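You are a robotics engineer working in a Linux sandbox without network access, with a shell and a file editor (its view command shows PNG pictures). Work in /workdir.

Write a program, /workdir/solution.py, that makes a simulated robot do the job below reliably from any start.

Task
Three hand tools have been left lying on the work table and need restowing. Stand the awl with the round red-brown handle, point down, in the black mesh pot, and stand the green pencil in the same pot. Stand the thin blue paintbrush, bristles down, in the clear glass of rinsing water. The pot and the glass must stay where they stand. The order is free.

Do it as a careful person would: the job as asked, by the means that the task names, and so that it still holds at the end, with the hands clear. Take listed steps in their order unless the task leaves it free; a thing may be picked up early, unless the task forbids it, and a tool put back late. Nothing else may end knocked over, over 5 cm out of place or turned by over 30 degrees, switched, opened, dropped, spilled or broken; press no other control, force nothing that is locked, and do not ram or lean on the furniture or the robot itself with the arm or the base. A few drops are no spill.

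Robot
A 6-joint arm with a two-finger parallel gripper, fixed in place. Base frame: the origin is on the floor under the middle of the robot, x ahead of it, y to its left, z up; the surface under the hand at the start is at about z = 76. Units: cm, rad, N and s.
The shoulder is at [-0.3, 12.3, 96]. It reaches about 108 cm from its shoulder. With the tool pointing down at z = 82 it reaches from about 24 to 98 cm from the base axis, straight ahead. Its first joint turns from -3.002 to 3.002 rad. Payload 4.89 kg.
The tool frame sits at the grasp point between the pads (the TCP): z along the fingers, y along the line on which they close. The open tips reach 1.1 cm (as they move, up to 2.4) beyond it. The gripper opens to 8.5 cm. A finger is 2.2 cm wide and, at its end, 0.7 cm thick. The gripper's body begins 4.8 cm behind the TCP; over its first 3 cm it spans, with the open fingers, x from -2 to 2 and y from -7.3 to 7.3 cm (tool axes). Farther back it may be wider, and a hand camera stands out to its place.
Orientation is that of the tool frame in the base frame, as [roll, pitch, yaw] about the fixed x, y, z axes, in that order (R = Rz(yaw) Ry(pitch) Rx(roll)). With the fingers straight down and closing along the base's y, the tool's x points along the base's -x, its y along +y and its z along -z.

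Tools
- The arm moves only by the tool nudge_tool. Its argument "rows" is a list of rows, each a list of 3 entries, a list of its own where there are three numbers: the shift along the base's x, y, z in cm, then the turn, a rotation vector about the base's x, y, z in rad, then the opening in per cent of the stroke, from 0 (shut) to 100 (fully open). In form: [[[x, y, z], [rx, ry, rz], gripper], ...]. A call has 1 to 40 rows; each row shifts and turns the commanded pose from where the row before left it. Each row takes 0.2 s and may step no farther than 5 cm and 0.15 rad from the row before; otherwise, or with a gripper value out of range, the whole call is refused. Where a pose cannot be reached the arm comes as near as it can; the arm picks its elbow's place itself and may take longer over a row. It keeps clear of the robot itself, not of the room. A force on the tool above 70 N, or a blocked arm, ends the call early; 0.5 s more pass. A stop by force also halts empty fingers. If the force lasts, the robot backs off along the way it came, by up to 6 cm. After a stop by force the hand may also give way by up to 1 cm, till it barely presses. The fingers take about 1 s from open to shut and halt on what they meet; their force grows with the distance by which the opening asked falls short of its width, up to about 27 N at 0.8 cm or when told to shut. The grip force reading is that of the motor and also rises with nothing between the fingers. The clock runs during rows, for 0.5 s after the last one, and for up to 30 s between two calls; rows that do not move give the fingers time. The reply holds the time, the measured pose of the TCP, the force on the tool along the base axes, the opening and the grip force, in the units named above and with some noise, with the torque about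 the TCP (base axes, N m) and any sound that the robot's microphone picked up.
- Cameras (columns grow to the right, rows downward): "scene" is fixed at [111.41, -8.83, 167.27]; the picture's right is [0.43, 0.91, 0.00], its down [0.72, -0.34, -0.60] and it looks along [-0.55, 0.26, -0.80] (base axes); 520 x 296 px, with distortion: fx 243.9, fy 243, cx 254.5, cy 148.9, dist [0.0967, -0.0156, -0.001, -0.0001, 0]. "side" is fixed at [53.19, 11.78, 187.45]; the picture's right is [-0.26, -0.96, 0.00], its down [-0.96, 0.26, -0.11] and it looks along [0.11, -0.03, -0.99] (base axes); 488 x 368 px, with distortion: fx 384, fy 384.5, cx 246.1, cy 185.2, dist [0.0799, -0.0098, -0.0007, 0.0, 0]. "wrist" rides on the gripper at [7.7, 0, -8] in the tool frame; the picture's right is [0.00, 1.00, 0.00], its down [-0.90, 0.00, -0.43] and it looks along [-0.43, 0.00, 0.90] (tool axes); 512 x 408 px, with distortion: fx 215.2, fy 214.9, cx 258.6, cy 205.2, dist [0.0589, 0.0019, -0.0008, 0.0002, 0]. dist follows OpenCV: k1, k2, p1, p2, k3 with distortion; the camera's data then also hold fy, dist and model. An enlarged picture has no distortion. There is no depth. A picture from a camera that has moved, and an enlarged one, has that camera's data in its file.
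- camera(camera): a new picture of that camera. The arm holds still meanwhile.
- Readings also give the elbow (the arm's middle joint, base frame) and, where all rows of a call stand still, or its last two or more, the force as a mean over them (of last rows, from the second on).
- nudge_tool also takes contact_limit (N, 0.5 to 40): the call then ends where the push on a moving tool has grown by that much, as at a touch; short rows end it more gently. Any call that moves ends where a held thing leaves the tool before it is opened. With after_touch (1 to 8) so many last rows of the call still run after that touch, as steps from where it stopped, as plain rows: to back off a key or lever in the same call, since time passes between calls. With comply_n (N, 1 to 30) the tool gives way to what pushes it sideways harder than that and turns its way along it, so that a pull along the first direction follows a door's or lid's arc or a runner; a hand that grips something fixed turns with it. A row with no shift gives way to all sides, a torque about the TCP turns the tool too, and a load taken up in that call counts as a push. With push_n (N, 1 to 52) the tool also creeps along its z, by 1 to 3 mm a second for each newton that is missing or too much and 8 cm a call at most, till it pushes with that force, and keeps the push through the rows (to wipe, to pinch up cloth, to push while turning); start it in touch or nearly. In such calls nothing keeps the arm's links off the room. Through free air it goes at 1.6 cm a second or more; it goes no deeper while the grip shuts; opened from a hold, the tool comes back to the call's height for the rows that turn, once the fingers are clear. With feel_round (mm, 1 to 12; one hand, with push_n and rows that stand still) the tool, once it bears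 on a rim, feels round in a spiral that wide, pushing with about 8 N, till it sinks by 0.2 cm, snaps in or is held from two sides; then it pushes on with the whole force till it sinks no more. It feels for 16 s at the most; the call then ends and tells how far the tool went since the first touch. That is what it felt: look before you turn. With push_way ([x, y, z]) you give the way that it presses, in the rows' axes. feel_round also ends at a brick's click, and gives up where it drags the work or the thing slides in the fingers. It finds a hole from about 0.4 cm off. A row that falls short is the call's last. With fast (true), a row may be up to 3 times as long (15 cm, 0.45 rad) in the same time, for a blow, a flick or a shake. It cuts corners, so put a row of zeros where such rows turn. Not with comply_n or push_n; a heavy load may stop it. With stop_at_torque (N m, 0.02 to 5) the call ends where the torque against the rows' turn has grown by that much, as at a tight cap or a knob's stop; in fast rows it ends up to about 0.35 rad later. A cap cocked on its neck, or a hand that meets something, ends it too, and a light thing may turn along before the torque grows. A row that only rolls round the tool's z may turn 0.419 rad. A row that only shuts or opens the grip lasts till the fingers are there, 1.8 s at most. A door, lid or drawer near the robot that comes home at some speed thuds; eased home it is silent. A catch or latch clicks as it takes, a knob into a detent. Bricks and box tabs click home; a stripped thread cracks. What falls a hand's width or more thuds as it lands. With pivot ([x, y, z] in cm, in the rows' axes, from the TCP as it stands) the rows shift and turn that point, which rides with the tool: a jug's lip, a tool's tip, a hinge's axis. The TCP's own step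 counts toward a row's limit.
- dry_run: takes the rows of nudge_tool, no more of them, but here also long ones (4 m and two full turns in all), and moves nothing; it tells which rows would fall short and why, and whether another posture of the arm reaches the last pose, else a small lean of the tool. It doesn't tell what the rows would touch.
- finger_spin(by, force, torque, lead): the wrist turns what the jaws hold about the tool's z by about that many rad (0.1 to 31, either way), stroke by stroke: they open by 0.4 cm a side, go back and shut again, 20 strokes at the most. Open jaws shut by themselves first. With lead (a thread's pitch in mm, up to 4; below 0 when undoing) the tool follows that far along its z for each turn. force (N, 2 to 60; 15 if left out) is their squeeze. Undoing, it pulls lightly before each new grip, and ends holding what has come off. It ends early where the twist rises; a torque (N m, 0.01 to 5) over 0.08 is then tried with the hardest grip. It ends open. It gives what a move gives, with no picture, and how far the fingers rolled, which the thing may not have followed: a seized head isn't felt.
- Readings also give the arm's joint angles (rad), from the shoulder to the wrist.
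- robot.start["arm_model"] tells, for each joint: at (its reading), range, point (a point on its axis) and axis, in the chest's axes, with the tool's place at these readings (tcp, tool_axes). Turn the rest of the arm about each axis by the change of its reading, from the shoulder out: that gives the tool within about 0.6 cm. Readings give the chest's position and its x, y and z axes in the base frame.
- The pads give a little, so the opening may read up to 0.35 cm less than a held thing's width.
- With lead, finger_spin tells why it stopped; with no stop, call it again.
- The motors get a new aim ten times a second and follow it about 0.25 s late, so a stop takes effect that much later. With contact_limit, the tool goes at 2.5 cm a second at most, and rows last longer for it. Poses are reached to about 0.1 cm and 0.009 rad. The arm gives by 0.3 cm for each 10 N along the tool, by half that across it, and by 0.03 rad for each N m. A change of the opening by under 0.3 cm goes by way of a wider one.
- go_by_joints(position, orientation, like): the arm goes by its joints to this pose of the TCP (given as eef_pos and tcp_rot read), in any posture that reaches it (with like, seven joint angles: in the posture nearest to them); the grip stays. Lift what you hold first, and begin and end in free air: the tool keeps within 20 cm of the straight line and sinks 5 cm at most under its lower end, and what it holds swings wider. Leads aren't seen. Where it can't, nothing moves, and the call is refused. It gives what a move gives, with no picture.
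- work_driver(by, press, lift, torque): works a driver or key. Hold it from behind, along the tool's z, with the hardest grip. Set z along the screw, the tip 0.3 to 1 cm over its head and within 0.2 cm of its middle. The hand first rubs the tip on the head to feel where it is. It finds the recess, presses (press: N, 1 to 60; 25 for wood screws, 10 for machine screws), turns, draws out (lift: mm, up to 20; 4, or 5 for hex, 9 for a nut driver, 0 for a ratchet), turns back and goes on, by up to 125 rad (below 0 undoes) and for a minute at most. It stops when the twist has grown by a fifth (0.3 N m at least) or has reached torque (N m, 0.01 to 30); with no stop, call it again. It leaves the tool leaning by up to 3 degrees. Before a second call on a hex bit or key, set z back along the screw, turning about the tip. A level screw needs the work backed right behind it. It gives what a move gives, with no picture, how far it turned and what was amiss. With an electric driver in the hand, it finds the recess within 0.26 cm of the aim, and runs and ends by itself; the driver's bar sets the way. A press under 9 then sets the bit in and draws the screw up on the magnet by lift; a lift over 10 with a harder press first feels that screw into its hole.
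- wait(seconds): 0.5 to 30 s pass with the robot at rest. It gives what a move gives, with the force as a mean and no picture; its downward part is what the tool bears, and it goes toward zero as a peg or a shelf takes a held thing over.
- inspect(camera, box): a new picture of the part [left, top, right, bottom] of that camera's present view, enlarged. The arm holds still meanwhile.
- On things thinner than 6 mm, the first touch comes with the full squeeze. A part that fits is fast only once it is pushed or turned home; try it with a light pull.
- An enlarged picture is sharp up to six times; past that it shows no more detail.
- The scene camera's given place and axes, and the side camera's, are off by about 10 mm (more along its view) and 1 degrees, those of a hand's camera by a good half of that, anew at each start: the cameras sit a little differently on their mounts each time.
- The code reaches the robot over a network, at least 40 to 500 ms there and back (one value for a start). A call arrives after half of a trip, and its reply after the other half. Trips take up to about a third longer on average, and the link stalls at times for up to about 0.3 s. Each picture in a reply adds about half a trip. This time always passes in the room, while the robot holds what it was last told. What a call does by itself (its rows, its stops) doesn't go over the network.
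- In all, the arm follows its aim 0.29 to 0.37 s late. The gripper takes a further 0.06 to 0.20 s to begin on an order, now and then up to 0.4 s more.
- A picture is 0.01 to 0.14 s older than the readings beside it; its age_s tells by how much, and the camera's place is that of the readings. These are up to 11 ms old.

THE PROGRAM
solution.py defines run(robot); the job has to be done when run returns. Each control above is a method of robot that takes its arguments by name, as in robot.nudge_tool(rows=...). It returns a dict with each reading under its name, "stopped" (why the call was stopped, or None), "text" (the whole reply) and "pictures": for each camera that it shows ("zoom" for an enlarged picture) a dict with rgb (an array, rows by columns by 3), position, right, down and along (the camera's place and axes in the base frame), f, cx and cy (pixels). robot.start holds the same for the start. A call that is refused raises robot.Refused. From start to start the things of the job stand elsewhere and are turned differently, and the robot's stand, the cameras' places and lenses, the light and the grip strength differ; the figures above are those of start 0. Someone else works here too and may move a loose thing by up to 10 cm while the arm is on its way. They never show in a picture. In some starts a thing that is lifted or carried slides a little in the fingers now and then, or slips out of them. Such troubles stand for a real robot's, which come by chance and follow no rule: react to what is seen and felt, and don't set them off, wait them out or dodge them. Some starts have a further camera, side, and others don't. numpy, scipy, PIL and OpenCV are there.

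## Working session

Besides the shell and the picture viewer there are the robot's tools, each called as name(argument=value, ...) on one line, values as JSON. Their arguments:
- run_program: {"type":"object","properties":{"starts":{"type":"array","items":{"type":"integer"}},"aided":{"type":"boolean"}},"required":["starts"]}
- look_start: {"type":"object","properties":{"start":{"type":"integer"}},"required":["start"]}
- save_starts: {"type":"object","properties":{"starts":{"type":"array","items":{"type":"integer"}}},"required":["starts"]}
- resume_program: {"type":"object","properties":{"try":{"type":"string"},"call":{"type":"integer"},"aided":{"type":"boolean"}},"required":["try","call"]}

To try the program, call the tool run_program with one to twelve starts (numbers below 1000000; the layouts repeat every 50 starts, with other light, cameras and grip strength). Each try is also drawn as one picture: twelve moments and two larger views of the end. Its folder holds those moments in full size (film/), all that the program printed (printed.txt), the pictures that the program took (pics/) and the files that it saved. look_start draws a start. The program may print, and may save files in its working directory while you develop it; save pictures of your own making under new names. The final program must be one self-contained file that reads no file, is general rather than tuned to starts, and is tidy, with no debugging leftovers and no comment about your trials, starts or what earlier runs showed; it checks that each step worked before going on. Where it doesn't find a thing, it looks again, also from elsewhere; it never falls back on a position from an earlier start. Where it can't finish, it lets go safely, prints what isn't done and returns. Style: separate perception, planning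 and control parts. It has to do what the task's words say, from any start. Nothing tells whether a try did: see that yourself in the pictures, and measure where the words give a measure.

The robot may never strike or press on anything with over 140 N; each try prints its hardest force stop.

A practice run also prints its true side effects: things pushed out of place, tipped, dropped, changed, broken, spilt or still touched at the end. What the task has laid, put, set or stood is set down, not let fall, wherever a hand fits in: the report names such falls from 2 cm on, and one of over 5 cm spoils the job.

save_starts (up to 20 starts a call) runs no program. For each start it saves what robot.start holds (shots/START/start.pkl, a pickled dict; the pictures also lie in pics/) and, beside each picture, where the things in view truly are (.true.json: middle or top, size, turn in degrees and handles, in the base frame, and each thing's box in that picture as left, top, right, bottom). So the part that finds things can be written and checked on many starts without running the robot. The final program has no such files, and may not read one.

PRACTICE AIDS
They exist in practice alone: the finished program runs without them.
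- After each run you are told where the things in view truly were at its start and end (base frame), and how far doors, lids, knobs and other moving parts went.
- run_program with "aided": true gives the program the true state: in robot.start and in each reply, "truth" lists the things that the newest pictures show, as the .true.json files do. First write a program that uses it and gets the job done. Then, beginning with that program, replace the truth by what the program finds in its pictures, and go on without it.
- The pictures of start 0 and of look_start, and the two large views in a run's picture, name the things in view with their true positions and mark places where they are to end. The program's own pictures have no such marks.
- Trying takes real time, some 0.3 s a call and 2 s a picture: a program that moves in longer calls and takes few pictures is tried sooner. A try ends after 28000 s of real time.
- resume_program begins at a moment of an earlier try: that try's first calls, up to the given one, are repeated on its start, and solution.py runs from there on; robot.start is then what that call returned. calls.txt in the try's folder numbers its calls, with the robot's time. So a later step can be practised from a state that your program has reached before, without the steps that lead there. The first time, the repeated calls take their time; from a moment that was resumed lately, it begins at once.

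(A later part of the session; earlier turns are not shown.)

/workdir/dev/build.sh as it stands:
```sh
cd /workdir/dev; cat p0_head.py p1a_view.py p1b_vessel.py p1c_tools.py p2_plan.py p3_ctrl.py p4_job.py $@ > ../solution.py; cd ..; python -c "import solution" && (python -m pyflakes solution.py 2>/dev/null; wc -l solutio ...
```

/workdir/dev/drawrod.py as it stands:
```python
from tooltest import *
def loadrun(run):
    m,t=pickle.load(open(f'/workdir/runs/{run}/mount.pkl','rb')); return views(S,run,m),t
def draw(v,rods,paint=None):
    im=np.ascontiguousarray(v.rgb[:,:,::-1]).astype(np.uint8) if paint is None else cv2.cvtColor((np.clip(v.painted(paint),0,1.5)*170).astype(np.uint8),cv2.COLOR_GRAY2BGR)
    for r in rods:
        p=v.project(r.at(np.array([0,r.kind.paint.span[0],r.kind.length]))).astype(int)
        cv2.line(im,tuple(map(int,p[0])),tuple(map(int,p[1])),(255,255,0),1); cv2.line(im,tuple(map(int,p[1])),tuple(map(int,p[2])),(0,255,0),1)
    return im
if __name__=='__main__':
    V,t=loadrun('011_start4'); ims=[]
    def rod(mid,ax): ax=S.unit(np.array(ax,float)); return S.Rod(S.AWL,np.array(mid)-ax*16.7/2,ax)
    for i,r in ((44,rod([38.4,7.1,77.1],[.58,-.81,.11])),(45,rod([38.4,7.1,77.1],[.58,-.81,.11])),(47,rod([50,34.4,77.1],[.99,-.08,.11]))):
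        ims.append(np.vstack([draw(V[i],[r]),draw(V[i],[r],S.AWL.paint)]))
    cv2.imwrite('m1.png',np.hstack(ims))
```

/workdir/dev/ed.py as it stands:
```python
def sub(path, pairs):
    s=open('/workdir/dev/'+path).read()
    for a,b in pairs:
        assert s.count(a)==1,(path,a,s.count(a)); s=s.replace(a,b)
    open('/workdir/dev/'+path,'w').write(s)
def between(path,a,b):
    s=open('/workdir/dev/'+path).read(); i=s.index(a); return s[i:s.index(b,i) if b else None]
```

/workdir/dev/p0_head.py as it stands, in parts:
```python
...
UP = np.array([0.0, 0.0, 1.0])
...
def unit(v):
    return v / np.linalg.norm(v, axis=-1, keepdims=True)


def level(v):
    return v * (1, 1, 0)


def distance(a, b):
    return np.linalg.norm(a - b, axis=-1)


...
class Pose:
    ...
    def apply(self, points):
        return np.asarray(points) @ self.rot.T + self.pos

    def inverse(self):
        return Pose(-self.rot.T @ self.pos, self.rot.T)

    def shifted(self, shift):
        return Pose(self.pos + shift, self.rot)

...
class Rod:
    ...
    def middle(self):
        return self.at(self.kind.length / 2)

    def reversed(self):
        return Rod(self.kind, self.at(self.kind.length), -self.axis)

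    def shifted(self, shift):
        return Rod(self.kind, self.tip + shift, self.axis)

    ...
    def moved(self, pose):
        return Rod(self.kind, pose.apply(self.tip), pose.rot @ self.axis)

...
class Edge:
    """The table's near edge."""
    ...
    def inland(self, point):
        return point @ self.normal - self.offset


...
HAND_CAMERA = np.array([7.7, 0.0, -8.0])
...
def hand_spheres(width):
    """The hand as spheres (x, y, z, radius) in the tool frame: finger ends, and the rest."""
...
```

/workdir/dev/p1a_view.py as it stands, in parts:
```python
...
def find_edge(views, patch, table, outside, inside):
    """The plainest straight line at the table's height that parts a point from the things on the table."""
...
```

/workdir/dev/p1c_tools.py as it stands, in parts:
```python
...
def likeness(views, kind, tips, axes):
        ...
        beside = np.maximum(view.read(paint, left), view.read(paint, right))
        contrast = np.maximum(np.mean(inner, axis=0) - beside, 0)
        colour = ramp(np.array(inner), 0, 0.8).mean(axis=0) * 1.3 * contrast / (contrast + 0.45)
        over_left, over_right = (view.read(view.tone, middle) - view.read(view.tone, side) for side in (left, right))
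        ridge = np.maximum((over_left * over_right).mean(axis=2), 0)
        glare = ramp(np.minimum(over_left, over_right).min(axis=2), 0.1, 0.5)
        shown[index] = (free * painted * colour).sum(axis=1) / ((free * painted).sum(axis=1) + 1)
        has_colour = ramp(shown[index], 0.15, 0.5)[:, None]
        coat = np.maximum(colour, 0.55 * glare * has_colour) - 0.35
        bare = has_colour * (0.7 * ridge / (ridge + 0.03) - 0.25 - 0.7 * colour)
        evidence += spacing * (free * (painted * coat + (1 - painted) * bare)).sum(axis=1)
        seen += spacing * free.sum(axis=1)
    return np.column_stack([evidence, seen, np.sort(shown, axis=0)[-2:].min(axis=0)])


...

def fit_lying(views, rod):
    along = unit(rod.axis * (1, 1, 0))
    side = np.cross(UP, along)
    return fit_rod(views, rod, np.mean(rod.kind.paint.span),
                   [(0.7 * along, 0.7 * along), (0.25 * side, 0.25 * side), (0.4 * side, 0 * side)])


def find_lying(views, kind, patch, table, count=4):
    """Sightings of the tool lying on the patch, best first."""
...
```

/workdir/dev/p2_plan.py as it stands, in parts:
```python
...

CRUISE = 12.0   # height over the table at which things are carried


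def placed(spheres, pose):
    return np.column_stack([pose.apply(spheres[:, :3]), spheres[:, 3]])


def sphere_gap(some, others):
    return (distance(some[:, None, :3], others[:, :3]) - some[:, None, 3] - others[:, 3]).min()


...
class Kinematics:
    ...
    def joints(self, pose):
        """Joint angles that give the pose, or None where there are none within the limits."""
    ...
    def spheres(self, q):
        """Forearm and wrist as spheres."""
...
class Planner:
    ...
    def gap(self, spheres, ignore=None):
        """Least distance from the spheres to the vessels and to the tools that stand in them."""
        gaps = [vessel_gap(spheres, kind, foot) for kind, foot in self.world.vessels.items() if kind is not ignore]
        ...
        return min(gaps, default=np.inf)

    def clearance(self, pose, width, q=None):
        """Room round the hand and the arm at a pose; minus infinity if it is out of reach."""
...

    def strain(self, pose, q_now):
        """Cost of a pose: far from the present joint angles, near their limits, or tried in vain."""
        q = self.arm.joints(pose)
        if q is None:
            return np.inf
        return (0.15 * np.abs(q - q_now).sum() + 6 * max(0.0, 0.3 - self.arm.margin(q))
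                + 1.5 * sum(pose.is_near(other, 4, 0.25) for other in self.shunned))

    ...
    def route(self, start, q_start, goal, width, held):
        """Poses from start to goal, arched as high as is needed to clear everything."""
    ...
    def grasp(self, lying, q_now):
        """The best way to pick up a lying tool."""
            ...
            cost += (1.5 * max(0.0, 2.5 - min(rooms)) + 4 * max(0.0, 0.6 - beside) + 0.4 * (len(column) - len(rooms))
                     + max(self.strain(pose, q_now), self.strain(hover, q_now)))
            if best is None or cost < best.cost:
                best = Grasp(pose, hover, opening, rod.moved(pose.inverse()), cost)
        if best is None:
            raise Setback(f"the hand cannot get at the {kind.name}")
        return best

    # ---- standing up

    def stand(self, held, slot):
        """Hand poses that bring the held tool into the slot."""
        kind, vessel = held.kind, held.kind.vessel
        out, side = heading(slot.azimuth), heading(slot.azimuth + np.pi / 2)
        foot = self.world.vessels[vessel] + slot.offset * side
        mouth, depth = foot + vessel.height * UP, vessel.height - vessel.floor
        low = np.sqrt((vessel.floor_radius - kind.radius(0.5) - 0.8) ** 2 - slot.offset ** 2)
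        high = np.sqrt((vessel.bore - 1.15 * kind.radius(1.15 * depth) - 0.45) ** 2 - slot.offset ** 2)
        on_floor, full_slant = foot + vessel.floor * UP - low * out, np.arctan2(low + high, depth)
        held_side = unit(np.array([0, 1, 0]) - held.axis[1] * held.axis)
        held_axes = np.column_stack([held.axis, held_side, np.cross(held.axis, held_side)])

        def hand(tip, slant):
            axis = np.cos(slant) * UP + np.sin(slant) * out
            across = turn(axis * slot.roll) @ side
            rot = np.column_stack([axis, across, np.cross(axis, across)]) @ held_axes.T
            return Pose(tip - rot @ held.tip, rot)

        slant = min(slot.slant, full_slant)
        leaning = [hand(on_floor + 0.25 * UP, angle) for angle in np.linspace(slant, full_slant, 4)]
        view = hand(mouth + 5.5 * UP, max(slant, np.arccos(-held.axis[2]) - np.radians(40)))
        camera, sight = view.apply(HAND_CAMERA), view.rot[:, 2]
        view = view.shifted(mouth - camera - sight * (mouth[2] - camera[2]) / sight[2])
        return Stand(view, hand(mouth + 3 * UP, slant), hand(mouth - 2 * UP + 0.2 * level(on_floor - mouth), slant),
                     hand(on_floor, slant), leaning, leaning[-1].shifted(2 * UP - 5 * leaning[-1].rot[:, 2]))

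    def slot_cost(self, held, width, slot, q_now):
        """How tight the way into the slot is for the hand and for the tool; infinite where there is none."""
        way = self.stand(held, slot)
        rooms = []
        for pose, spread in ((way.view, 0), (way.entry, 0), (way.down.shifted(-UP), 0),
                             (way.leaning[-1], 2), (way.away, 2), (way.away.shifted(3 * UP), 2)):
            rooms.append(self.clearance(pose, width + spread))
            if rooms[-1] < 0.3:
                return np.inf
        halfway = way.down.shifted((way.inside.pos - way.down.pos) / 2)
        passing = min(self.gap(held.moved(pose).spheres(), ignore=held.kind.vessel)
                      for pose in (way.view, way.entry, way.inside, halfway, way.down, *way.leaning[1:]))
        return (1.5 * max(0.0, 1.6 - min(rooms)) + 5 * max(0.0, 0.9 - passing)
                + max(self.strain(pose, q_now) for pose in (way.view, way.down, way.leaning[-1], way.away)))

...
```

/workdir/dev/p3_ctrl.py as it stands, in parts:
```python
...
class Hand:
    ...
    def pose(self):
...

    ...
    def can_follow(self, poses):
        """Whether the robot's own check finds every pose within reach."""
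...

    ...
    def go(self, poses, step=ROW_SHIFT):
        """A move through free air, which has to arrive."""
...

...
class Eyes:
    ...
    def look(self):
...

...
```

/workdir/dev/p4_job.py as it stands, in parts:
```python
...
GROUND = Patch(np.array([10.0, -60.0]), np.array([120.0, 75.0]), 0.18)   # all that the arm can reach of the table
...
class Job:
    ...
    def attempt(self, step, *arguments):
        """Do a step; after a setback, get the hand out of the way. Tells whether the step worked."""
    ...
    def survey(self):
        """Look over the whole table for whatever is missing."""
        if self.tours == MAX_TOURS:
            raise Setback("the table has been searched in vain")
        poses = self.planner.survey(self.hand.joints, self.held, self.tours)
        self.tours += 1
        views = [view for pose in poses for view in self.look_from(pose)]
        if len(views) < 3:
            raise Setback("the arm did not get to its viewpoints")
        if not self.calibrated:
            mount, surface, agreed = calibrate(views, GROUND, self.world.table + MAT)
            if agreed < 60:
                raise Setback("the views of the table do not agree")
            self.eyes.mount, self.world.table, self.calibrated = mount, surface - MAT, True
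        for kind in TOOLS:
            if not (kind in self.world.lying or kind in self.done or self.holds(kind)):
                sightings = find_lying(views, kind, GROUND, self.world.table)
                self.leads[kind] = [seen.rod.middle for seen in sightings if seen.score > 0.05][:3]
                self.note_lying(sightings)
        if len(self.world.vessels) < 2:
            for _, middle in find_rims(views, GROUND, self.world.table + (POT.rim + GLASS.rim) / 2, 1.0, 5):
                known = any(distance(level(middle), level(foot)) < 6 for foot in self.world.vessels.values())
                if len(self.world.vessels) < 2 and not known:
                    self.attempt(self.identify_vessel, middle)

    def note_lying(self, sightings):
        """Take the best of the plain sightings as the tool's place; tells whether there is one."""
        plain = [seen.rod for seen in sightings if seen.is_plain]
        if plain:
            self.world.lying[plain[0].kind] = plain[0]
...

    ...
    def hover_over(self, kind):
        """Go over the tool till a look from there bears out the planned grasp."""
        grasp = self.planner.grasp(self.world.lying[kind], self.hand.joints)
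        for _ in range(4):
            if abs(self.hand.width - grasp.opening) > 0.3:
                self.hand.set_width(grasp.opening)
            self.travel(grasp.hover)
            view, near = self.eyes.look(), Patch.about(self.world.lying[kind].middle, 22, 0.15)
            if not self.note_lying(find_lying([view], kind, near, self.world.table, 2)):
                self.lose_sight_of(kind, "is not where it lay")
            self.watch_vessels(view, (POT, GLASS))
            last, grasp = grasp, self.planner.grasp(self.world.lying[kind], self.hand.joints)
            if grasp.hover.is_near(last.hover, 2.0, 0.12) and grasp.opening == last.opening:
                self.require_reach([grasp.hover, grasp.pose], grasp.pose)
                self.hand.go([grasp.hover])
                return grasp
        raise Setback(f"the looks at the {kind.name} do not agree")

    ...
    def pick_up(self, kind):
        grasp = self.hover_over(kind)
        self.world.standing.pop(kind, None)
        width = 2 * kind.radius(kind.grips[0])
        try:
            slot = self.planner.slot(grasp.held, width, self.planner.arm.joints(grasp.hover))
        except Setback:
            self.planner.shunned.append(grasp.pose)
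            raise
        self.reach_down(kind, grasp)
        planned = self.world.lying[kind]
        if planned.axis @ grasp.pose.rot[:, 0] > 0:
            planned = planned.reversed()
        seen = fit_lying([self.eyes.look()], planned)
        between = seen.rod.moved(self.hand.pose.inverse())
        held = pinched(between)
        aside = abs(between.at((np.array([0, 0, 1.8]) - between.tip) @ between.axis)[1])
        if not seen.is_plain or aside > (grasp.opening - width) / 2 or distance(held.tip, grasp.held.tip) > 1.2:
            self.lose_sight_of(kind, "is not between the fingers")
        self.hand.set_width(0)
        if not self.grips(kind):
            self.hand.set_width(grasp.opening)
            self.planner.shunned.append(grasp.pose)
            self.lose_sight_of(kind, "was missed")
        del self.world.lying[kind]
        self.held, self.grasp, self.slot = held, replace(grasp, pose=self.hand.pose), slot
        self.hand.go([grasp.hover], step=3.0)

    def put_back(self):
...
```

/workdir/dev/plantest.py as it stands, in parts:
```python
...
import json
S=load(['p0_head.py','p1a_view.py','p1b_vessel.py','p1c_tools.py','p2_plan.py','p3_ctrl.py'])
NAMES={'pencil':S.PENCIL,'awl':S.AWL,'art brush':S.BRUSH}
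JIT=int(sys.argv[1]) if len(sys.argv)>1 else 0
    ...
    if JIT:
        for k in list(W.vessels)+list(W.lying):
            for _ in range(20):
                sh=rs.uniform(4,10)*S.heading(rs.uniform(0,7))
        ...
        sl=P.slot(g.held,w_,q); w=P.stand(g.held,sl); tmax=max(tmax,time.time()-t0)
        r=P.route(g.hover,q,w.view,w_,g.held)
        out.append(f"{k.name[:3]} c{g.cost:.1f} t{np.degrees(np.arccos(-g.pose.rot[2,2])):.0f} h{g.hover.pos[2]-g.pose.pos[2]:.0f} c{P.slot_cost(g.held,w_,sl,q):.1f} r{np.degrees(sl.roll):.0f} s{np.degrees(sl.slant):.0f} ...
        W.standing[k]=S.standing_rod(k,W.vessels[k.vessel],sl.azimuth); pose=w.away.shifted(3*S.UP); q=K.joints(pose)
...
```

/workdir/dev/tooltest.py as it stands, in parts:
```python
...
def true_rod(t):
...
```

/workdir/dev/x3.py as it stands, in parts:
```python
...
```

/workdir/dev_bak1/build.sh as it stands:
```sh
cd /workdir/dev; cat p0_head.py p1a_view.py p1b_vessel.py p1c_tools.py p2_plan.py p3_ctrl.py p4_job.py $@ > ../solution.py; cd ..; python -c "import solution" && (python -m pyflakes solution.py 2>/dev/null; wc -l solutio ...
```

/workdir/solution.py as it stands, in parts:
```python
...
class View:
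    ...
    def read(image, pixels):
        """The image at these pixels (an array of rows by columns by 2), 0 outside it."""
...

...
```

```bash
cd /workdir/dev; cat > e1.py <<'E'
from ed import *
sub('p1c_tools.py',[
("0.55 * glare * has_colour","0.65 * glare * has_colour"),
("def fit_lying(views, rod):\n    along = unit(rod.axis * (1, 1, 0))","def fit_lying(views, rod, stiffness=0.0):\n    along = unit(level(rod.axis))"),
("(0.25 * side, 0.25 * side), (0.4 * side, 0 * side)])","(0.25 * side, 0.25 * side), (0.4 * side, 0 * side)],\n                   np.array([stiffness, 0, 0]))"),
])
sub('p2_plan.py',[
("CRUISE = 12.0   # height over the table at which things are carried\n",
 "CRUISE = 12.0   # height over the table at which things are carried\nINLAND = 16.0   # distance from the table's edge from which a thing that falls stays on the table\n"),
("""    def strain(self, pose, q_now):""",
'''    def exposure(self, rod):
        """By how much a tool is nearer to the table's edge than is safe."""
        return 0.0 if self.world.edge is None else max(0.0, INLAND - self.world.edge.inland(rod.middle))

    def strain(self, pose, q_now):'''),
("""    # ---- standing up

    def stand(self""",
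'''    def lift(self, grasp, width):
        """Poses that lift the tool; from near the edge, it stays low till it is well over the table."""
        exposure = self.exposure(grasp.held.moved(grasp.pose))
        others = [rod.spheres() for rod in self.world.lying.values()]

        def is_clear(pose):
            load = placed(np.vstack([grasp.held.spheres(), hand_spheres(width)[0]]), pose)
            return min(self.clearance(pose, width), self.gap(load), *(sphere_gap(load, other) for other in others)) > 1.5

        for share, swerve in product((1.0, 0.7, 0.4) if exposure > 2 else (), (0.0, 0.6, -0.6, 1.2, -1.2)):
            normal = self.world.edge.normal
            shift = share * exposure * (normal + swerve * np.cross(UP, normal))
            poses = [grasp.pose.shifted(2.8 * UP + t * shift) for t in np.linspace(0, 1, 7)]
            poses += [grasp.pose.shifted(height * UP + shift) for height in np.linspace(6, CRUISE, 3)]
            if all(is_clear(pose) for pose in poses[1:]):
                return [poses[0], poses[6], poses[-1]]
        return [grasp.hover]

    # ---- standing up

    def stand(self'''),
("""        view = hand(mouth + 5.5 * UP, max(slant, np.arccos(-held.axis[2]) - np.radians(40)))
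""","""        view = hand(mouth + 5.5 * UP, max(slant, np.arccos(-held.axis[2]) - np.radians(10)))
"""),
("""        return (1.5 * max(0.0, 1.6 - min(rooms)) + 5 * max(0.0, 0.9 - passing)
""","""        exposure = self.exposure(held.moved(way.view))
        return (1.5 * max(0.0, 1.6 - min(rooms)) + 5 * max(0.0, 0.9 - passing) + 0.15 * exposure
"""),
])
sub('p4_job.py',[
("""                if len(self.world.vessels) < 2 and not known:
                    self.attempt(self.identify_vessel, middle)
""","""                if len(self.world.vessels) < 2 and not known:
                    self.attempt(self.identify_vessel, middle)
        things = [*self.world.vessels.values(), *(rod.middle for rod in self.world.lying.values())]
        if self.world.edge is None and len(things) > 2:
            self.world.edge = find_edge(views, replace(GROUND, step=0.4), self.world.table,
                                        self.planner.arm.base, np.array(things))
"""),
("""        seen = fit_lying([self.eyes.look()], planned)
""","""        seen = fit_lying([self.eyes.look()], planned, 0.06)
"""),
("""        if not seen.is_plain or aside > (grasp.opening - width) / 2 or distance(held.tip, grasp.held.tip) > 1.2:
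            self.lose_sight_of""","""        if not seen.is_fair or aside > (grasp.opening - width) / 2 or distance(held.tip, grasp.held.tip) > 1.2:
            self.planner.shunned.append(grasp.pose)
            self.lose_sight_of"""),
("""            if not self.note_lying(find_lying([view], kind, near, self.world.table, 2)):
                self.lose_sight_of""","""            if not self.note_lying(find_lying([view], kind, near, self.world.table, 2)):
                self.planner.shunned.append(grasp.hover)
                self.lose_sight_of"""),
("""        self.hand.go([grasp.hover], step=3.0)
""","""        way = self.planner.lift(replace(self.grasp, held=held), self.hand.width)
        self.hand.go(way if self.hand.can_follow(way) else [grasp.hover], step=3.0)
"""),
])
sub('plantest.py',[
("    if JIT:\n        for k in list","    n=np.array([0.7071,0.7071,0]); W.edge=S.Edge(n,W.lying[S.AWL].middle@n-47.8)\n    if JIT:\n        for k in list"),
("        r=P.route(g.hover,q,w.view,w_,g.held)\n","        lf=P.lift(g,w_)[-1]; r=P.route(lf,K.joints(lf),w.view,w_,g.held); r2=P.route(w.view,K.joints(w.view),w.entry,w_,g.held)\n"),
("n{len(r)} z{max(p.pos[2] for p in r):.0f}\")","e{P.exposure(g.held.moved(g.pose)):.0f}>{P.exposure(g.held.moved(lf)):.0f}>{max(P.exposure(g.held.moved(p)) for p in r):.0f}>{P.exposure(g.held.moved(w.view)):.0f} z{max(p.pos[2] for p in r2)-w.entry.pos[2]:.0f}\")"),
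])
E
python e1.py && time python plantest.py; python x3.py | tail -12
```

```text
0 8-0 | 8-0 | 8-0 | pen c0.4 t40 h12 c1.0 r0 s10 e11>0>0>0 z0 | pai c0.6 t40 h12 c0.8 r0 s10 e0>0>0>0 z1 | awl c0.6 t40 h12 c0.6 r0 s10 e0>0>0>0 z1
1 8-0 | 8-0 | 8-0 | pen c0.5 t40 h12 c1.3 r0 s10 e5>0>3>1 z0 | pai c0.6 t40 h12 c1.3 r0 s10 e0>0>1>1 z1 | awl c0.7 t40 h12 c1.3 r0 s10 e0>0>2>2 z1
2 8-0 | 8-0 | 8-0 | pen c1.4 t40 h12 c1.7 r0 s10 e0>0>5>5 z0 | pai c1.9 t32 h12 c1.1 r0 s10 e8>0>0>0 z0 | awl c0.7 t40 h12 c1.1 r0 s10 e0>0>3>3 z1
3 8-0 | 8-0 | 8-0 | pen c0.7 t40 h12 c0.7 r0 s10 e0>0>0>0 z0 | pai c2.1 t40 h12 c2.1 r0 s10 e11>0>6>6 z1 | awl c0.7 t40 h12 c0.8 r0 s10 e0>0>0>0 z1
4 8-0 | 8-0 | 8-0 | pen c0.4 t40 h12 c1.0 r0 s10 e8>0>1>0 z0 | pai c0.6 t40 h12 c1.1 r-25 s10 e11>0>0>0 z1 | awl c0.6 t40 h12 c1.0 r0 s10 e0>0>0>0 z1
5 8-0 | 8-0 | 8-0 | pen c0.9 t40 h12 c0.8 r0 s10 e0>0>0>0 z0 | pai c3.3 t40 h12 c1.3 r0 s10 e10>6>6>0 z1 | awl c0.6 t40 h12 c0.9 r0 s10 e0>0>0>0 z1
6 8-0 | 8-0 | 8-0 | pen c0.5 t40 h12 c0.9 r0 s10 e8>0>0>0 z0 | pai c0.8 t40 h12 c1.3 r-25 s10 e6>0>0>0 z1 | awl c0.7 t40 h12 c0.6 r0 s10 e0>0>0>0 z1
7 8-0 | 8-0 | 8-0 | pen c0.5 t40 h12 c0.7 r0 s10 e10>0>0>0 z0 | pai c2.3 t40 h12 c1.3 r-25 s10 e0>0>0>0 z1 | awl c0.6 t40 h12 c0.9 r0 s10 e0>0>0>0 z1
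8 8-0 | 8-0 | 8-0 | pen c0.5 t40 h12 c0.9 r0 s10 e2>0>1>0 z0 | pai c0.7 t40 h12 c1.0 r0 s10 e0>0>0>0 z1 | awl c0.6 t40 h12 c0.7 r0 s10 e0>0>1>1 z1
9 8-0 | 8-0 | 8-0 | pen c0.3 t40 h12 c0.8 r0 s10 e8>5>5>0 z0 | pai c0.8 t40 h12 c1.0 r0 s10 e0>0>0>0 z1 | awl c0.8 t40 h12 c0.9 r0 s10 e0>0>0>0 z1
10 8-0 | 8-0 | 8-0 | pen c0.4 t40 h12 c1.0 r0 s10 e11>0>2>0 z0 | pai c0.5 t40 h12 c1.1 r25 s10 e0>0>0>0 z1 | awl c0.5 t40 h12 c1.0 r0 s10 e0>0>0>0 z1
11 8-0 | 8-0 | 8-0 | pen c0.5 t40 h12 c1.0 r0 s10 e6>0>0>0 z0 | pai c2.5 t22 h12 c1.6 r-25 s10 e0>0>0>0 z0 | awl c1.6 t41 h12 c0.7 r0 s10 e0>0>0>0 z1
12 8-0 | 8-0 | 8-0 | pen c0.2 t40 h12 c0.9 r0 s10 e6>0>0>0 z0 | pai c0.5 t40 h12 c0.9 r0 s10 e4>0>0>0 z1 | awl c0.6 t40 h12 c0.8 r0 s10 e0>0>0>0 z1
13 8-0 | 8-0 | 8-0 | pen c0.4 t40 h12 c2.9 r0 s10 e5>0>10>10 z0 | pai c0.7 t40 h12 c0.8 r0 s10 e0>0>0>0 z1 | awl c0.6 t40 h12 c3.0 r0 s10 e0>0>12>12 z1
14 8-0 | 8-0 | 8-0 | pen c0.6 t40 h12 c0.9 r0 s10 e3>0>0>0 z0 | pai c0.7 t40 h12 c1.0 r0 s10 e0>0>0>0 z1 | awl c0.8 t40 h12 c1.4 r0 s10 e0>0>2>2 z1
15 8-0 | 8-0 | 8-0 | pen c0.5 t40 h12 c2.1 r0 s10 e8>0>6>6 z0 | pai c0.8 t40 h12 c1.4 r0 s10 e0>0>4>4 z1 | awl c0.7 t40 h12 c2.6 r0 s10 e0>0>11>11 z1
16 8-0 | 8-0 | 8-0 | pen c0.4 t40 h12 c1.3 r0 s10 e0>0>2>2 z0 | pai c1.2 t40 h12 c1.5 r0 s10 e0>0>3>3 z1 | awl c1.1 t40 h12 c1.4 r0 s10 e0>0>4>4 z1
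17 8-0 | 8-0 | 8-0 | pen c0.4 t40 h12 c2.1 r0 s10 e0>0>6>6 z0 | pai c0.6 t40 h12 c1.0 r-25 s10 e9>0>0>0 z1 | awl c0.6 t40 h12 c2.5 r0 s10 e0>0>10>10 z1
18 8-0 | 8-0 | 8-0 | pen c0.4 t40 h12 c0.9 r0 s10 e13>0>2>0 z0 | pai c0.8 t40 h12 c1.0 r0 s10 e0>0>0>0 z1 | awl c0.8 t40 h12 c1.0 r0 s10 e0>0>0>0 z1
19 8-0 | 8-0 | 8-0 | pen c0.4 t40 h12 c1.5 r0 s10 e9>0>3>2 z0 | pai c2.1 t22 h12 c1.1 r0 s10 e0>0>0>0 z0 | awl c0.7 t40 h12 c2.1 r0 s10 e0>0>7>7 z1
5.236994981765747
51 pick_up hover_over 0.38 0.55 -0.28 -0.06   0.3
52 pick_up pick_up 0.32 0.5  3.76  0.03   0.5
55 pick_up hover_over 0.37 0.56 -0.25 -0.04   0.7
56 pick_up pick_up 0.32 0.5  3.48  0.05   0.3
59 pick_up hover_over 0.37 0.52 -0.21 -0.10   0.7
60 pick_up pick_up 0.3 0.48  3.27 -0.01   0.3
63 pick_up hover_over 0.37 0.52 -0.53 -0.01   0.0
64 pick_up pick_up 0.28 0.46  3.27  0.00   0.1
67 pick_up hover_over 0.37 0.53 -0.53 -0.04   0.5
68 pick_up pick_up 0.33 0.51  3.48  0.09   0.5
71 pick_up hover_over 0.37 0.52 -0.28 -0.08   0.7
72 pick_up pick_up 0.32 0.5  3.86  0.03  -0.2
real	1m38.732s
user	1m37.772s
sys	0m0.169s
```

```bash
cd /workdir/dev; cat > e2.py <<'E'
from ed import *
sub('p2_plan.py',[
("max(slant, np.arccos(-held.axis[2]) - np.radians(10)))","max(slant, np.arccos(-held.axis[2])))"),
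("camera, sight = view.apply(HAND_CAMERA), view.rot[:, 2]","camera, sight = view.apply(HAND_CAMERA), view.rot @ (0.07, 0, 1)"),
])
E
python e2.py; cat > x6.py <<'E'
from drawrod import *
for run in sorted(os.path.basename(p) for p in glob.glob('/workdir/runs/013_*')):
  V,t=loadrun(run)
  for i,v in enumerate(V):
    if v.tag=='pick_up pick_up':
      for name,k in (('pencil',S.PENCIL),('art brush',S.BRUSH),('awl',S.AWL)):
        if name in v.truth and np.linalg.norm((v.hand.pos-v.truth[name]['centre'])[:2])<9:
            tr=true_rod(v.truth[name]); loc=tr.moved(v.hand.inverse())
            if abs(loc.axis[1])>0.3: continue
            if k is S.PENCIL and tr.axis@v.hand.rot[:,0]>0: tr=tr.reversed()
            o=[]
            for sh in (0,2.5,-2.5):
                f=S.fit_lying([v],tr.shifted(sh*tr.axis),0.06); o.append(f"{f.score:.2f}/{f.colour:.2f} d{(f.rod.middle-tr.middle)@tr.axis:5.1f}")
            print(run,i,name,' | '.join(o))
E
python x6.py; python plantest.py | sed -n '14p;16p;18p;21p'
```

```text
013_start1 15 pencil 0.47/0.89 d  0.4 | 0.47/0.89 d  0.8 | 0.43/0.85 d -0.2
013_start1 22 art brush 0.47/1.02 d -0.5 | 0.46/1.05 d  0.1 | 0.45/0.96 d -1.1
013_start1 29 awl 0.33/0.83 d -0.1 | 0.32/0.79 d  0.1 | 0.32/0.79 d -0.2
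013_start12 15 pencil 0.51/1.02 d  0.3 | 0.51/1.02 d  0.3 | 0.49/1.00 d -0.0
013_start12 22 art brush 0.43/0.98 d -0.5 | 0.43/1.01 d -0.1 | 0.42/0.95 d -0.8
013_start12 29 awl 0.32/0.82 d  0.2 | 0.31/0.81 d  0.1 | 0.32/0.80 d -0.2
013_start13 15 pencil 0.41/0.88 d -0.5 | 0.41/0.87 d  0.1 | 0.41/0.88 d -0.5
013_start13 19 pencil 0.47/0.96 d -0.5 | 0.46/0.94 d -0.0 | 0.47/0.96 d -0.5
013_start13 29 art brush 0.44/0.99 d -0.5 | 0.44/1.03 d  0.0 | 0.41/0.91 d -1.4
013_start13 36 awl 0.33/0.82 d -0.1 | 0.32/0.81 d -0.0 | 0.34/0.83 d -0.2
013_start14 15 pencil 0.41/0.88 d -0.2 | 0.41/0.87 d  0.1 | 0.41/0.89 d -0.5
013_start14 22 art brush 0.43/0.99 d -0.5 | 0.43/1.03 d  0.1 | 0.41/0.93 d -1.1
013_start14 29 awl 0.32/0.86 d -0.1 | 0.31/0.86 d -0.0 | 0.32/0.85 d -0.1
013_start16 15 pencil 0.29/0.46 d -0.4 | 0.33/0.50 d  2.7 | 0.29/0.46 d -0.4
013_start16 19 pencil 0.27/0.45 d -0.4 | 0.31/0.49 d  3.6 | 0.27/0.45 d -0.4
013_start16 23 pencil 0.26/0.44 d -0.4 | 0.29/0.47 d  3.6 | 0.26/0.44 d -0.4
013_start16 25 art brush 0.44/0.99 d -0.3 | 0.45/1.02 d  0.1 | 0.42/0.92 d -1.1
013_start16 32 awl 0.30/0.84 d  0.0 | 0.30/0.84 d  0.1 | 0.31/0.85 d -0.2
013_start16 52 pencil 0.26/0.44 d -0.3 | 0.31/0.48 d  3.3 | 0.26/0.44 d -0.4
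013_start16 56 pencil 0.28/0.46 d -0.4 | 0.32/0.50 d  3.3 | 0.28/0.45 d -0.4
013_start16 60 pencil 0.26/0.44 d -0.4 | 0.31/0.49 d  3.6 | 0.26/0.44 d -0.4
013_start16 64 pencil 0.26/0.44 d -0.4 | 0.29/0.47 d  3.6 | 0.25/0.43 d -0.4
013_start16 68 pencil 0.28/0.45 d -0.4 | 0.33/0.50 d  3.2 | 0.28/0.45 d -0.4
013_start16 72 pencil 0.28/0.45 d -0.4 | 0.32/0.50 d  3.3 | 0.28/0.45 d -0.3
013_start17 15 pencil 0.42/0.79 d  0.2 | 0.41/0.77 d  0.7 | 0.42/0.79 d -0.3
013_start17 22 art brush 0.45/0.97 d -0.7 | 0.46/1.03 d -0.1 | 0.46/1.00 d -0.4
013_start17 29 awl 0.35/0.85 d -0.2 | 0.35/0.85 d -0.1 | 0.35/0.86 d -0.3
013_start18 15 pencil 0.17/0.61 d -0.0 | 0.15/0.56 d  1.5 | 0.15/0.58 d -0.3
013_start18 19 pencil 0.51/1.01 d -0.3 | 0.49/0.99 d  0.0 | 0.51/1.02 d -0.6
013_start18 26 art brush 0.43/0.95 d -0.4 | 0.43/0.99 d  0.2 | 0.42/0.93 d -0.7
013_start18 33 awl 0.34/0.84 d  0.0 | 0.33/0.81 d  0.1 | 0.33/0.80 d -0.2
013_start19 15 pencil 0.51/1.02 d  0.3 | 0.51/1.02 d  0.4 | 0.49/0.99 d -0.1
013_start19 22 art brush 0.46/1.02 d -0.2 | 0.46/1.02 d -0.0 | 0.44/0.97 d -0.7
013_start19 29 awl 0.33/0.79 d -0.2 | 0.32/0.78 d  0.2 | 0.33/0.83 d -0.2
013_start4 15 pencil 0.50/1.00 d -0.3 | 0.49/0.98 d -0.0 | 0.50/1.01 d -0.7
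013_start4 22 art brush 0.44/0.98 d -0.5 | 0.44/1.02 d  0.1 | 0.40/0.91 d -1.4
013_start4 29 awl 0.33/0.86 d  0.0 | 0.31/0.83 d  0.1 | 0.32/0.84 d -0.1
013_start7 15 pencil 0.50/1.02 d -0.5 | 0.46/0.97 d  1.3 | 0.49/1.02 d -0.8
013_start7 22 art brush 0.42/0.99 d -0.2 | 0.42/0.99 d -0.1 | 0.39/0.90 d -1.1
013_start7 29 awl 0.31/0.82 d -0.0 | 0.30/0.79 d  0.1 | 0.31/0.80 d -0.2
13 8-0 | 8-0 | 8-0 | pen c0.4 t40 h12 c2.2 r0 s10 e5>0>7>7 z0 | pai c0.7 t40 h12 c0.9 r0 s10 e0>0>0>0 z0 | awl c0.6 t40 h12 c2.9 r0 s10 e0>0>7>7 z0
15 8-0 | 8-0 | 8-0 | pen c0.5 t40 h12 c1.5 r0 s10 e8>0>3>3 z0 | pai c0.8 t40 h12 c0.9 r0 s10 e0>0>0>0 z0 | awl c0.7 t40 h12 c2.5 r0 s10 e0>0>4>4 z0
17 8-0 | 8-0 | 8-0 | pen c0.4 t40 h12 c1.6 r0 s10 e0>0>3>3 z0 | pai c0.6 t40 h12 c1.1 r-25 s10 e9>0>0>0 z0 | awl c0.6 t40 h12 c2.3 r0 s10 e0>0>3>3 z0
5.771973609924316
```

```bash
cd /workdir; sh dev/build.sh t_log.py; python -c "import ast;ast.parse(open('solution.py').read())"; cat dev/tr.sh
```

```text
1560 solution.py
# usage: tr.sh run from to
awk -v a=$2 -v b=$3 '{t=substr($0,2,6)+0} t>=a && t<=b' /workdir/runs/$1/trace.txt | sed 's/nudge_tool //; s/ cpu .*//; s/the force on the tool changed by as much.*/TOUCH/; s/the force on the tool changed.*/TOUCH/' | cut -c1-${4:-170}
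```

run_program(starts=[13,16,15,17,18,3], aided=true)

```text
start 13: the program ran to its end; ended at 287 s after 154 calls; force stops 0; side effects: none; picture: runs/014_start13/film.png
truly, at the start (base frame, cm): awl middle [83.8, 24.5, 77.1], turned -60.0 degrees; tool pot middle [40.1, 6.4, 80.9], turned 48.0 degrees; art brush middle [66.2, 9.2, 76.5], turned 149.0 degrees; rinsing glass middle [83.5, -18.7, 80.6], turned -139.0 degrees; pencil middle [58.3, -2.5, 76.4], turned 101.0 degrees; yellow thread middle [75.7, 18.7, 76.3]; red thread middle [79.1, 15.4, 76.3]
truly, at the end (base frame, cm): awl middle [40.7, 7.5, 83.4], turned -82.0 degrees; tool pot middle [40.1, 6.4, 80.9], turned 48.0 degrees; art brush middle [85.2, -15.4, 86.1], turned -120.0 degrees; rinsing glass middle [83.5, -18.7, 80.6], turned -139.0 degrees; pencil middle [39.3, 7.7, 83.5], turned -71.0 degrees; red thread tail middle [79.9, 13.2, 76.3]
Setback: a move did not arrive (stopped in row 9: the held thing left the tool; the commanded pose is now the measured one)
The pencil has left the fingers

start 16: the program ran to its end; ended at 439 s after 286 calls; force stops 0; side effects: none; picture: runs/014_start16/film.png
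truly, at the start (base frame, cm): awl middle [90.9, 31.6, 77.1], turned -60.0 degrees; tool pot middle [36.9, 34.7, 80.9], turned -57.0 degrees; art brush middle [74.2, 16.6, 76.5], turned -53.0 degrees; rinsing glass middle [85.6, -20.5, 80.6], turned 79.0 degrees; pencil middle [57.1, 21.7, 76.4], turned 116.0 degrees
truly, at the end (base frame, cm): awl middle [36.7, 35.8, 83.4], turned -98.0 degrees; tool pot middle [36.9, 34.7, 80.9], turned -57.0 degrees; art brush middle [86.3, -16.8, 86.1], turned -102.0 degrees; rinsing glass middle [85.6, -20.5, 80.6], turned 79.0 degrees; pencil middle [41.3, 35.5, 86.5], turned -161.0 degrees
Setback: a move did not arrive (stopped in row 8: the held thing left the tool; the commanded pose is now the measured one)
The pencil has left the fingers
Setback: a move did not arrive (stopped in row 5: the held thing left the tool; the commanded pose is now the measured one)
The paintbrush has left the fingers
Setback: the paintbrush is no longer held
The paintbrush has left the fingers
Setback: the pencil was not found
Setback: the pencil was not found

start 15: the program ran to its end; ended at 266 s after 157 calls; force stops 0; side effects: none; picture: runs/014_start15/film.png
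truly, at the start (base frame, cm): awl middle [83.8, 31.6, 77.1], turned -60.0 degrees; tool pot middle [54.5, 2.8, 80.9], turned 147.0 degrees; art brush middle [55.5, 26.3, 76.5], turned 122.0 degrees; rinsing glass middle [76.9, -19.4, 80.6], turned -109.0 degrees; pencil middle [60.9, -1.2, 76.4], turned -140.0 degrees
truly, at the end (base frame, cm): awl middle [54.9, 3.6, 83.4], turned -123.0 degrees; tool pot middle [54.5, 2.8, 80.9], turned 146.0 degrees; art brush middle [80.1, -17.5, 86.2], turned -149.0 degrees; rinsing glass middle [76.9, -19.4, 80.6], turned -109.0 degrees; pencil middle [53.9, 4.6, 83.6], turned -112.0 degrees

start 17: the program ran to its end; ended at 402 s after 188 calls; force stops 0; side effects: none; picture: runs/014_start17/film.png
truly, at the start (base frame, cm): awl middle [87.3, 28.1, 77.1], turned -60.0 degrees; tool pot middle [43.4, 14.6, 80.9], turned -163.0 degrees; art brush middle [70.7, -12.7, 76.5], turned 139.0 degrees; rinsing glass middle [88.8, -24.6, 80.6], turned -135.0 degrees; pencil middle [73.1, 5.1, 76.4], turned 115.0 degrees; curved needle middle [77.6, 14.1, 76.3], turned 129.0 degrees; yellow thread middle [79.2, 22.2, 76.3]; red thread tail middle [83.4, 16.8, 76.3]; red thread middle [82.6, 19.0, 76.3]; yellow thread tail middle [82.3, 22.0, 76.2]
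truly, at the end (base frame, cm): awl middle [44.0, 15.2, 83.3], turned -133.0 degrees; tool pot middle [43.4, 14.5, 80.9], turned -163.0 degrees; art brush middle [91.5, -21.9, 86.1], turned -139.0 degrees; rinsing glass middle [88.8, -24.6, 80.6], turned -135.0 degrees; pencil middle [43.3, 16.4, 83.6], turned -121.0 degrees
Setback: a move did not arrive (stopped in row 7: the held thing left the tool; the commanded pose is now the measured one)
The pencil has left the fingers
Setback: the paintbrush did not meet the floor of the glass
Setback: the paintbrush did not meet the floor of the glass

start 18: the program ran to its end; ended at 288 s after 158 calls; force stops 0; side effects: none; picture: runs/014_start18/film.png
truly, at the start (base frame, cm): awl middle [87.3, 35.1, 77.1], turned -60.0 degrees; tool pot middle [35.1, 46.6, 80.9], turned -10.0 degrees; art brush middle [64.5, 16.9, 76.5], turned -38.0 degrees; rinsing glass middle [78.4, -7.7, 80.6], turned -108.0 degrees; pencil middle [49.9, 8.8, 76.4], turned 147.0 degrees
truly, at the end (base frame, cm): awl middle [35.2, 45.5, 83.4], turned 156.0 degrees; tool pot middle [34.6, 46.6, 80.9], turned -10.0 degrees; art brush middle [79.5, -4.2, 86.1], turned -107.0 degrees; rinsing glass middle [78.4, -7.7, 80.6], turned -108.0 degrees; pencil middle [33.5, 47.7, 83.5], turned -34.0 degrees

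start 3: the program ran to its end; ended at 266 s after 156 calls; force stops 0; side effects: none; picture: runs/014_start3/film.png
truly, at the start (base frame, cm): awl middle [87.3, 21.0, 77.1], turned -60.0 degrees; tool pot middle [68.9, 4.7, 80.9], turned 150.0 degrees; art brush middle [50.6, -2.8, 76.5], turned -31.0 degrees; rinsing glass middle [78.3, -30.7, 80.6], turned 50.0 degrees; pencil middle [54.0, 13.5, 76.4], turned -65.0 degrees
truly, at the end (base frame, cm): awl middle [69.0, 3.8, 83.4], turned 113.0 degrees; tool pot middle [68.8, 4.7, 80.9], turned 150.0 degrees; art brush middle [80.3, -27.5, 86.1], turned -121.0 degrees; rinsing glass middle [78.3, -30.7, 80.6], turned 50.0 degrees; pencil middle [70.0, 6.0, 83.5], turned -105.0 degrees
```

```bash
cd /workdir; grep -n ">>>" runs/014_start16/trace.txt runs/014_start17/trace.txt runs/014_start13/trace.txt | cut -c1-170; echo; sh dev/tr.sh 014_start16 75 135 190
```

```text
runs/014_start16/trace.txt:69:[ 101.2] >>> Setback: a move did not arrive (stopped in row 8: the held thing left the tool; the commanded pose is now the measured one)
runs/014_start16/trace.txt:71:[ 102.8] >>> The pencil has left the fingers
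runs/014_start16/trace.txt:99:[ 143.0] >>> Setback: a move did not arrive (stopped in row 5: the held thing left the tool; the commanded pose is now the measured one)
runs/014_start16/trace.txt:101:[ 144.6] >>> The paintbrush has left the fingers
runs/014_start16/trace.txt:123:[ 179.1] >>> Setback: the paintbrush is no longer held
runs/014_start16/trace.txt:125:[ 180.7] >>> The paintbrush has left the fingers
runs/014_start16/trace.txt:264:[ 343.8] >>> Setback: the pencil was not found
runs/014_start16/trace.txt:303:[ 396.4] >>> Setback: the pencil was not found
runs/014_start16/trace.txt:344:[ 438.6] >>> Done: the pencil in the mesh pot
runs/014_start16/trace.txt:345:[ 438.6] >>> Done: the paintbrush in the glass
runs/014_start16/trace.txt:346:[ 438.6] >>> Done: the awl in the mesh pot
runs/014_start17/trace.txt:68:[ 129.5] >>> Setback: a move did not arrive (stopped in row 7: the held thing left the tool; the commanded pose is now the measured one)
runs/014_start17/trace.txt:70:[ 131.4] >>> The pencil has left the fingers
runs/014_start17/trace.txt:113:[ 201.7] >>> Setback: the paintbrush did not meet the floor of the glass
runs/014_start17/trace.txt:143:[ 242.2] >>> Setback: the paintbrush did not meet the floor of the glass
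runs/014_start17/trace.txt:250:[ 399.9] >>> Done: the pencil in the mesh pot
runs/014_start17/trace.txt:251:[ 399.9] >>> Done: the paintbrush in the glass
runs/014_start17/trace.txt:252:[ 399.9] >>> Done: the awl in the mesh pot
runs/014_start13/trace.txt:71:[ 116.7] >>> Setback: a move did not arrive (stopped in row 9: the held thing left the tool; the commanded pose is now the measured one)
runs/014_start13/trace.txt:73:[ 118.4] >>> The pencil has left the fingers
runs/014_start13/trace.txt:195:[ 286.3] >>> Done: the pencil in the mesh pot
runs/014_start13/trace.txt:196:[ 286.3] >>> Done: the paintbrush in the glass
runs/014_start13/trace.txt:197:[ 286.3] >>> Done: the awl in the mesh pot

[  76.5] ['hover_over', 'pick_up'] 1 [81.2, -19.4, 103.76] w 3.04 f [0.6, -0.6, 0.1]  
[  80.3] ['travel', 'hover_over'] 15 [59.3, 17.32, 90.67] w 3.04 f [0.0, -0.1, 0.0]  
[  80.3] PICTURE 14 pick_up hover_over
[  80.3]     find_lying ['pencil score 0.38/0.54 mid [57.  21.9 76.4] axis [-0.45  0.9   0.  ]', 'pencil score 0.36/0.51 mid [57.5 20.9 76.4] axis [ 0.43 -0.9   0.  ]']
[  80.3]     rim_in_view 0.39
[  80.3]     rim_in_view 0.0
[  81.9] ['hover_over', 'pick_up'] 1 [59.43, 17.07, 90.56] w 3.04 f [-0.1, 0.3, -0.1]  
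[  87.6] ['reach_down', 'pick_up'] 6 [59.39, 17.0, 79.8] w 3.04 f [-0.1, 0.3, -0.1]  
[  89.8] ['reach_down', 'pick_up'] 8 [59.4, 17.07, 78.5] w 3.04 f [0.0, -0.5, -0.2] stopped in row 8: TOUCH
[  90.7] ['reach_down', 'pick_up'] 1 [59.31, 17.14, 78.6] w 3.04 f [-0.5, -0.8, -0.1]  
[  90.7] PICTURE 15 pick_up pick_up
[  92.3] ['pick_up'] 1 [59.31, 17.14, 78.6] w 0.76 f [-0.1, 0.1, 0.4]  
[  94.1] ['pick_up'] 4 [59.41, 17.03, 90.7] w 0.63 f [0.3, 0.5, -0.5]  
[  98.5] ['travel', 'line_up'] 18 [46.12, 34.81, 101.83] w 0.63 f [0.3, 0.4, -1.0]  
[  98.5] PICTURE 16 stand_up line_up
[  98.5]     TRUTH held pencil [43.7, 34.8, 96.7] believed [43.36 34.82 96.64]
[  98.5]     fit_held pencil score 0.43/0.93 mid [43.4 34.9 96.6] axis [ 0.75 -0.01  0.66] tip moved [ 0.21  0.15 -0.25]
[  98.5]     rim_in_view 1.0
[  98.5]     find_rims [(0.62, [36.74, 34.87, 85.61])]
[  98.5]     find_rims [(0.63, [36.74, 34.86, 85.61]), (0.46, [28.54, 25.75, 85.61]), (0.34, [52.1, 42.62, 85.61])]
[ 101.2] ['travel', 'stand_up'] 8 [38.66, 34.79, 102.97] w 0.01 f [-0.3, -0.3, 1.2] stopped in row 8: the held thing left the tool; the commande 
[ 101.2] >>> Setback: a move did not arrive (stopped in row 8: the held thing left the tool; the commanded pose is now the measured one)
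[ 102.8] wait ['recover'] 0 [38.8, 34.74, 102.88] w 0.01 f [-0.5, 0.1, 0.5]  
[ 102.8] >>> The pencil has left the fingers
[ 104.1] ['recover'] 1 [38.8, 34.74, 102.89] w 2.01 f [1.1, 0.1, -0.3]  
[ 106.7] ['recover'] 3 [36.68, 34.8, 107.28] w 2.01 f [-1.0, 0.6, -0.4]  
[ 108.5] ['check_vessel'] 1 [36.68, 34.81, 107.27] w 8.5 f [0.1, 0.6, -0.1]  
[ 110.8] ['travel', 'check_vessel'] 8 [31.81, 38.01, 109.16] w 8.5 f [0.5, 0.0, 0.7]  
[ 110.8] PICTURE 17 check_vessel check_vessel
[ 114.4] ['travel', 'check_vessel'] 13 [39.14, 40.06, 109.11] w 8.5 f [-0.9, -0.3, -0.4]  
[ 114.4] PICTURE 18 check_vessel check_vessel
[ 114.4]     find_rims [(0.54, [36.84, 34.82, 85.61]), (0.22, [20.23, 20.26, 85.61]), (0.22, [44.7, 38.61, 85.61])]
[ 114.4] PICTURE 19 check_vessel check_vessel zoom
[ 114.4]     find_rims [(0.51, [36.89, 34.66, 85.61])]
[ 114.4]     rim_is_real True
[ 114.4]     find_standing pencil score 0.31/0.46 mid [39.6 34.3 83.9] axis [0.37 0.38 0.85]
[ 114.4]     find_standing awl score -0.08/0.04 mid [38.1 33.3 83.7] axis [0.5  0.09 0.86]
[ 117.6] ['hover_over', 'pick_up'] 1 [39.14, 40.06, 109.12] w 2.95 f [0.9, 0.0, -0.6]  
[ 126.4] ['travel', 'hover_over'] 40 [67.57, 21.73, 93.52] w 2.95 f [0.0, -0.1, 0.2]  
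[ 128.7] ['travel', 'hover_over'] 8 [73.12, 17.96, 90.39] w 2.95 f [-0.4, -0.6, 0.0]  
[ 128.7] PICTURE 20 pick_up hover_over
[ 128.7]     find_lying ['paintbrush score 0.47/0.99 mid [74.3 16.4 76.5] axis [-0.61  0.8   0.  ]', 'paintbrush score 0.47/0.99 mid [74.3 16.4 76.5] axis [-0.6  0.8  0. ]']
[ 128.7]     rim_in_view 0.0
[ 128.7]     rim_in_view 0.0
[ 130.4] ['hover_over', 'pick_up'] 1 [73.33, 17.6, 90.56] w 2.95 f [0.6, 0.4, -0.5]  
```

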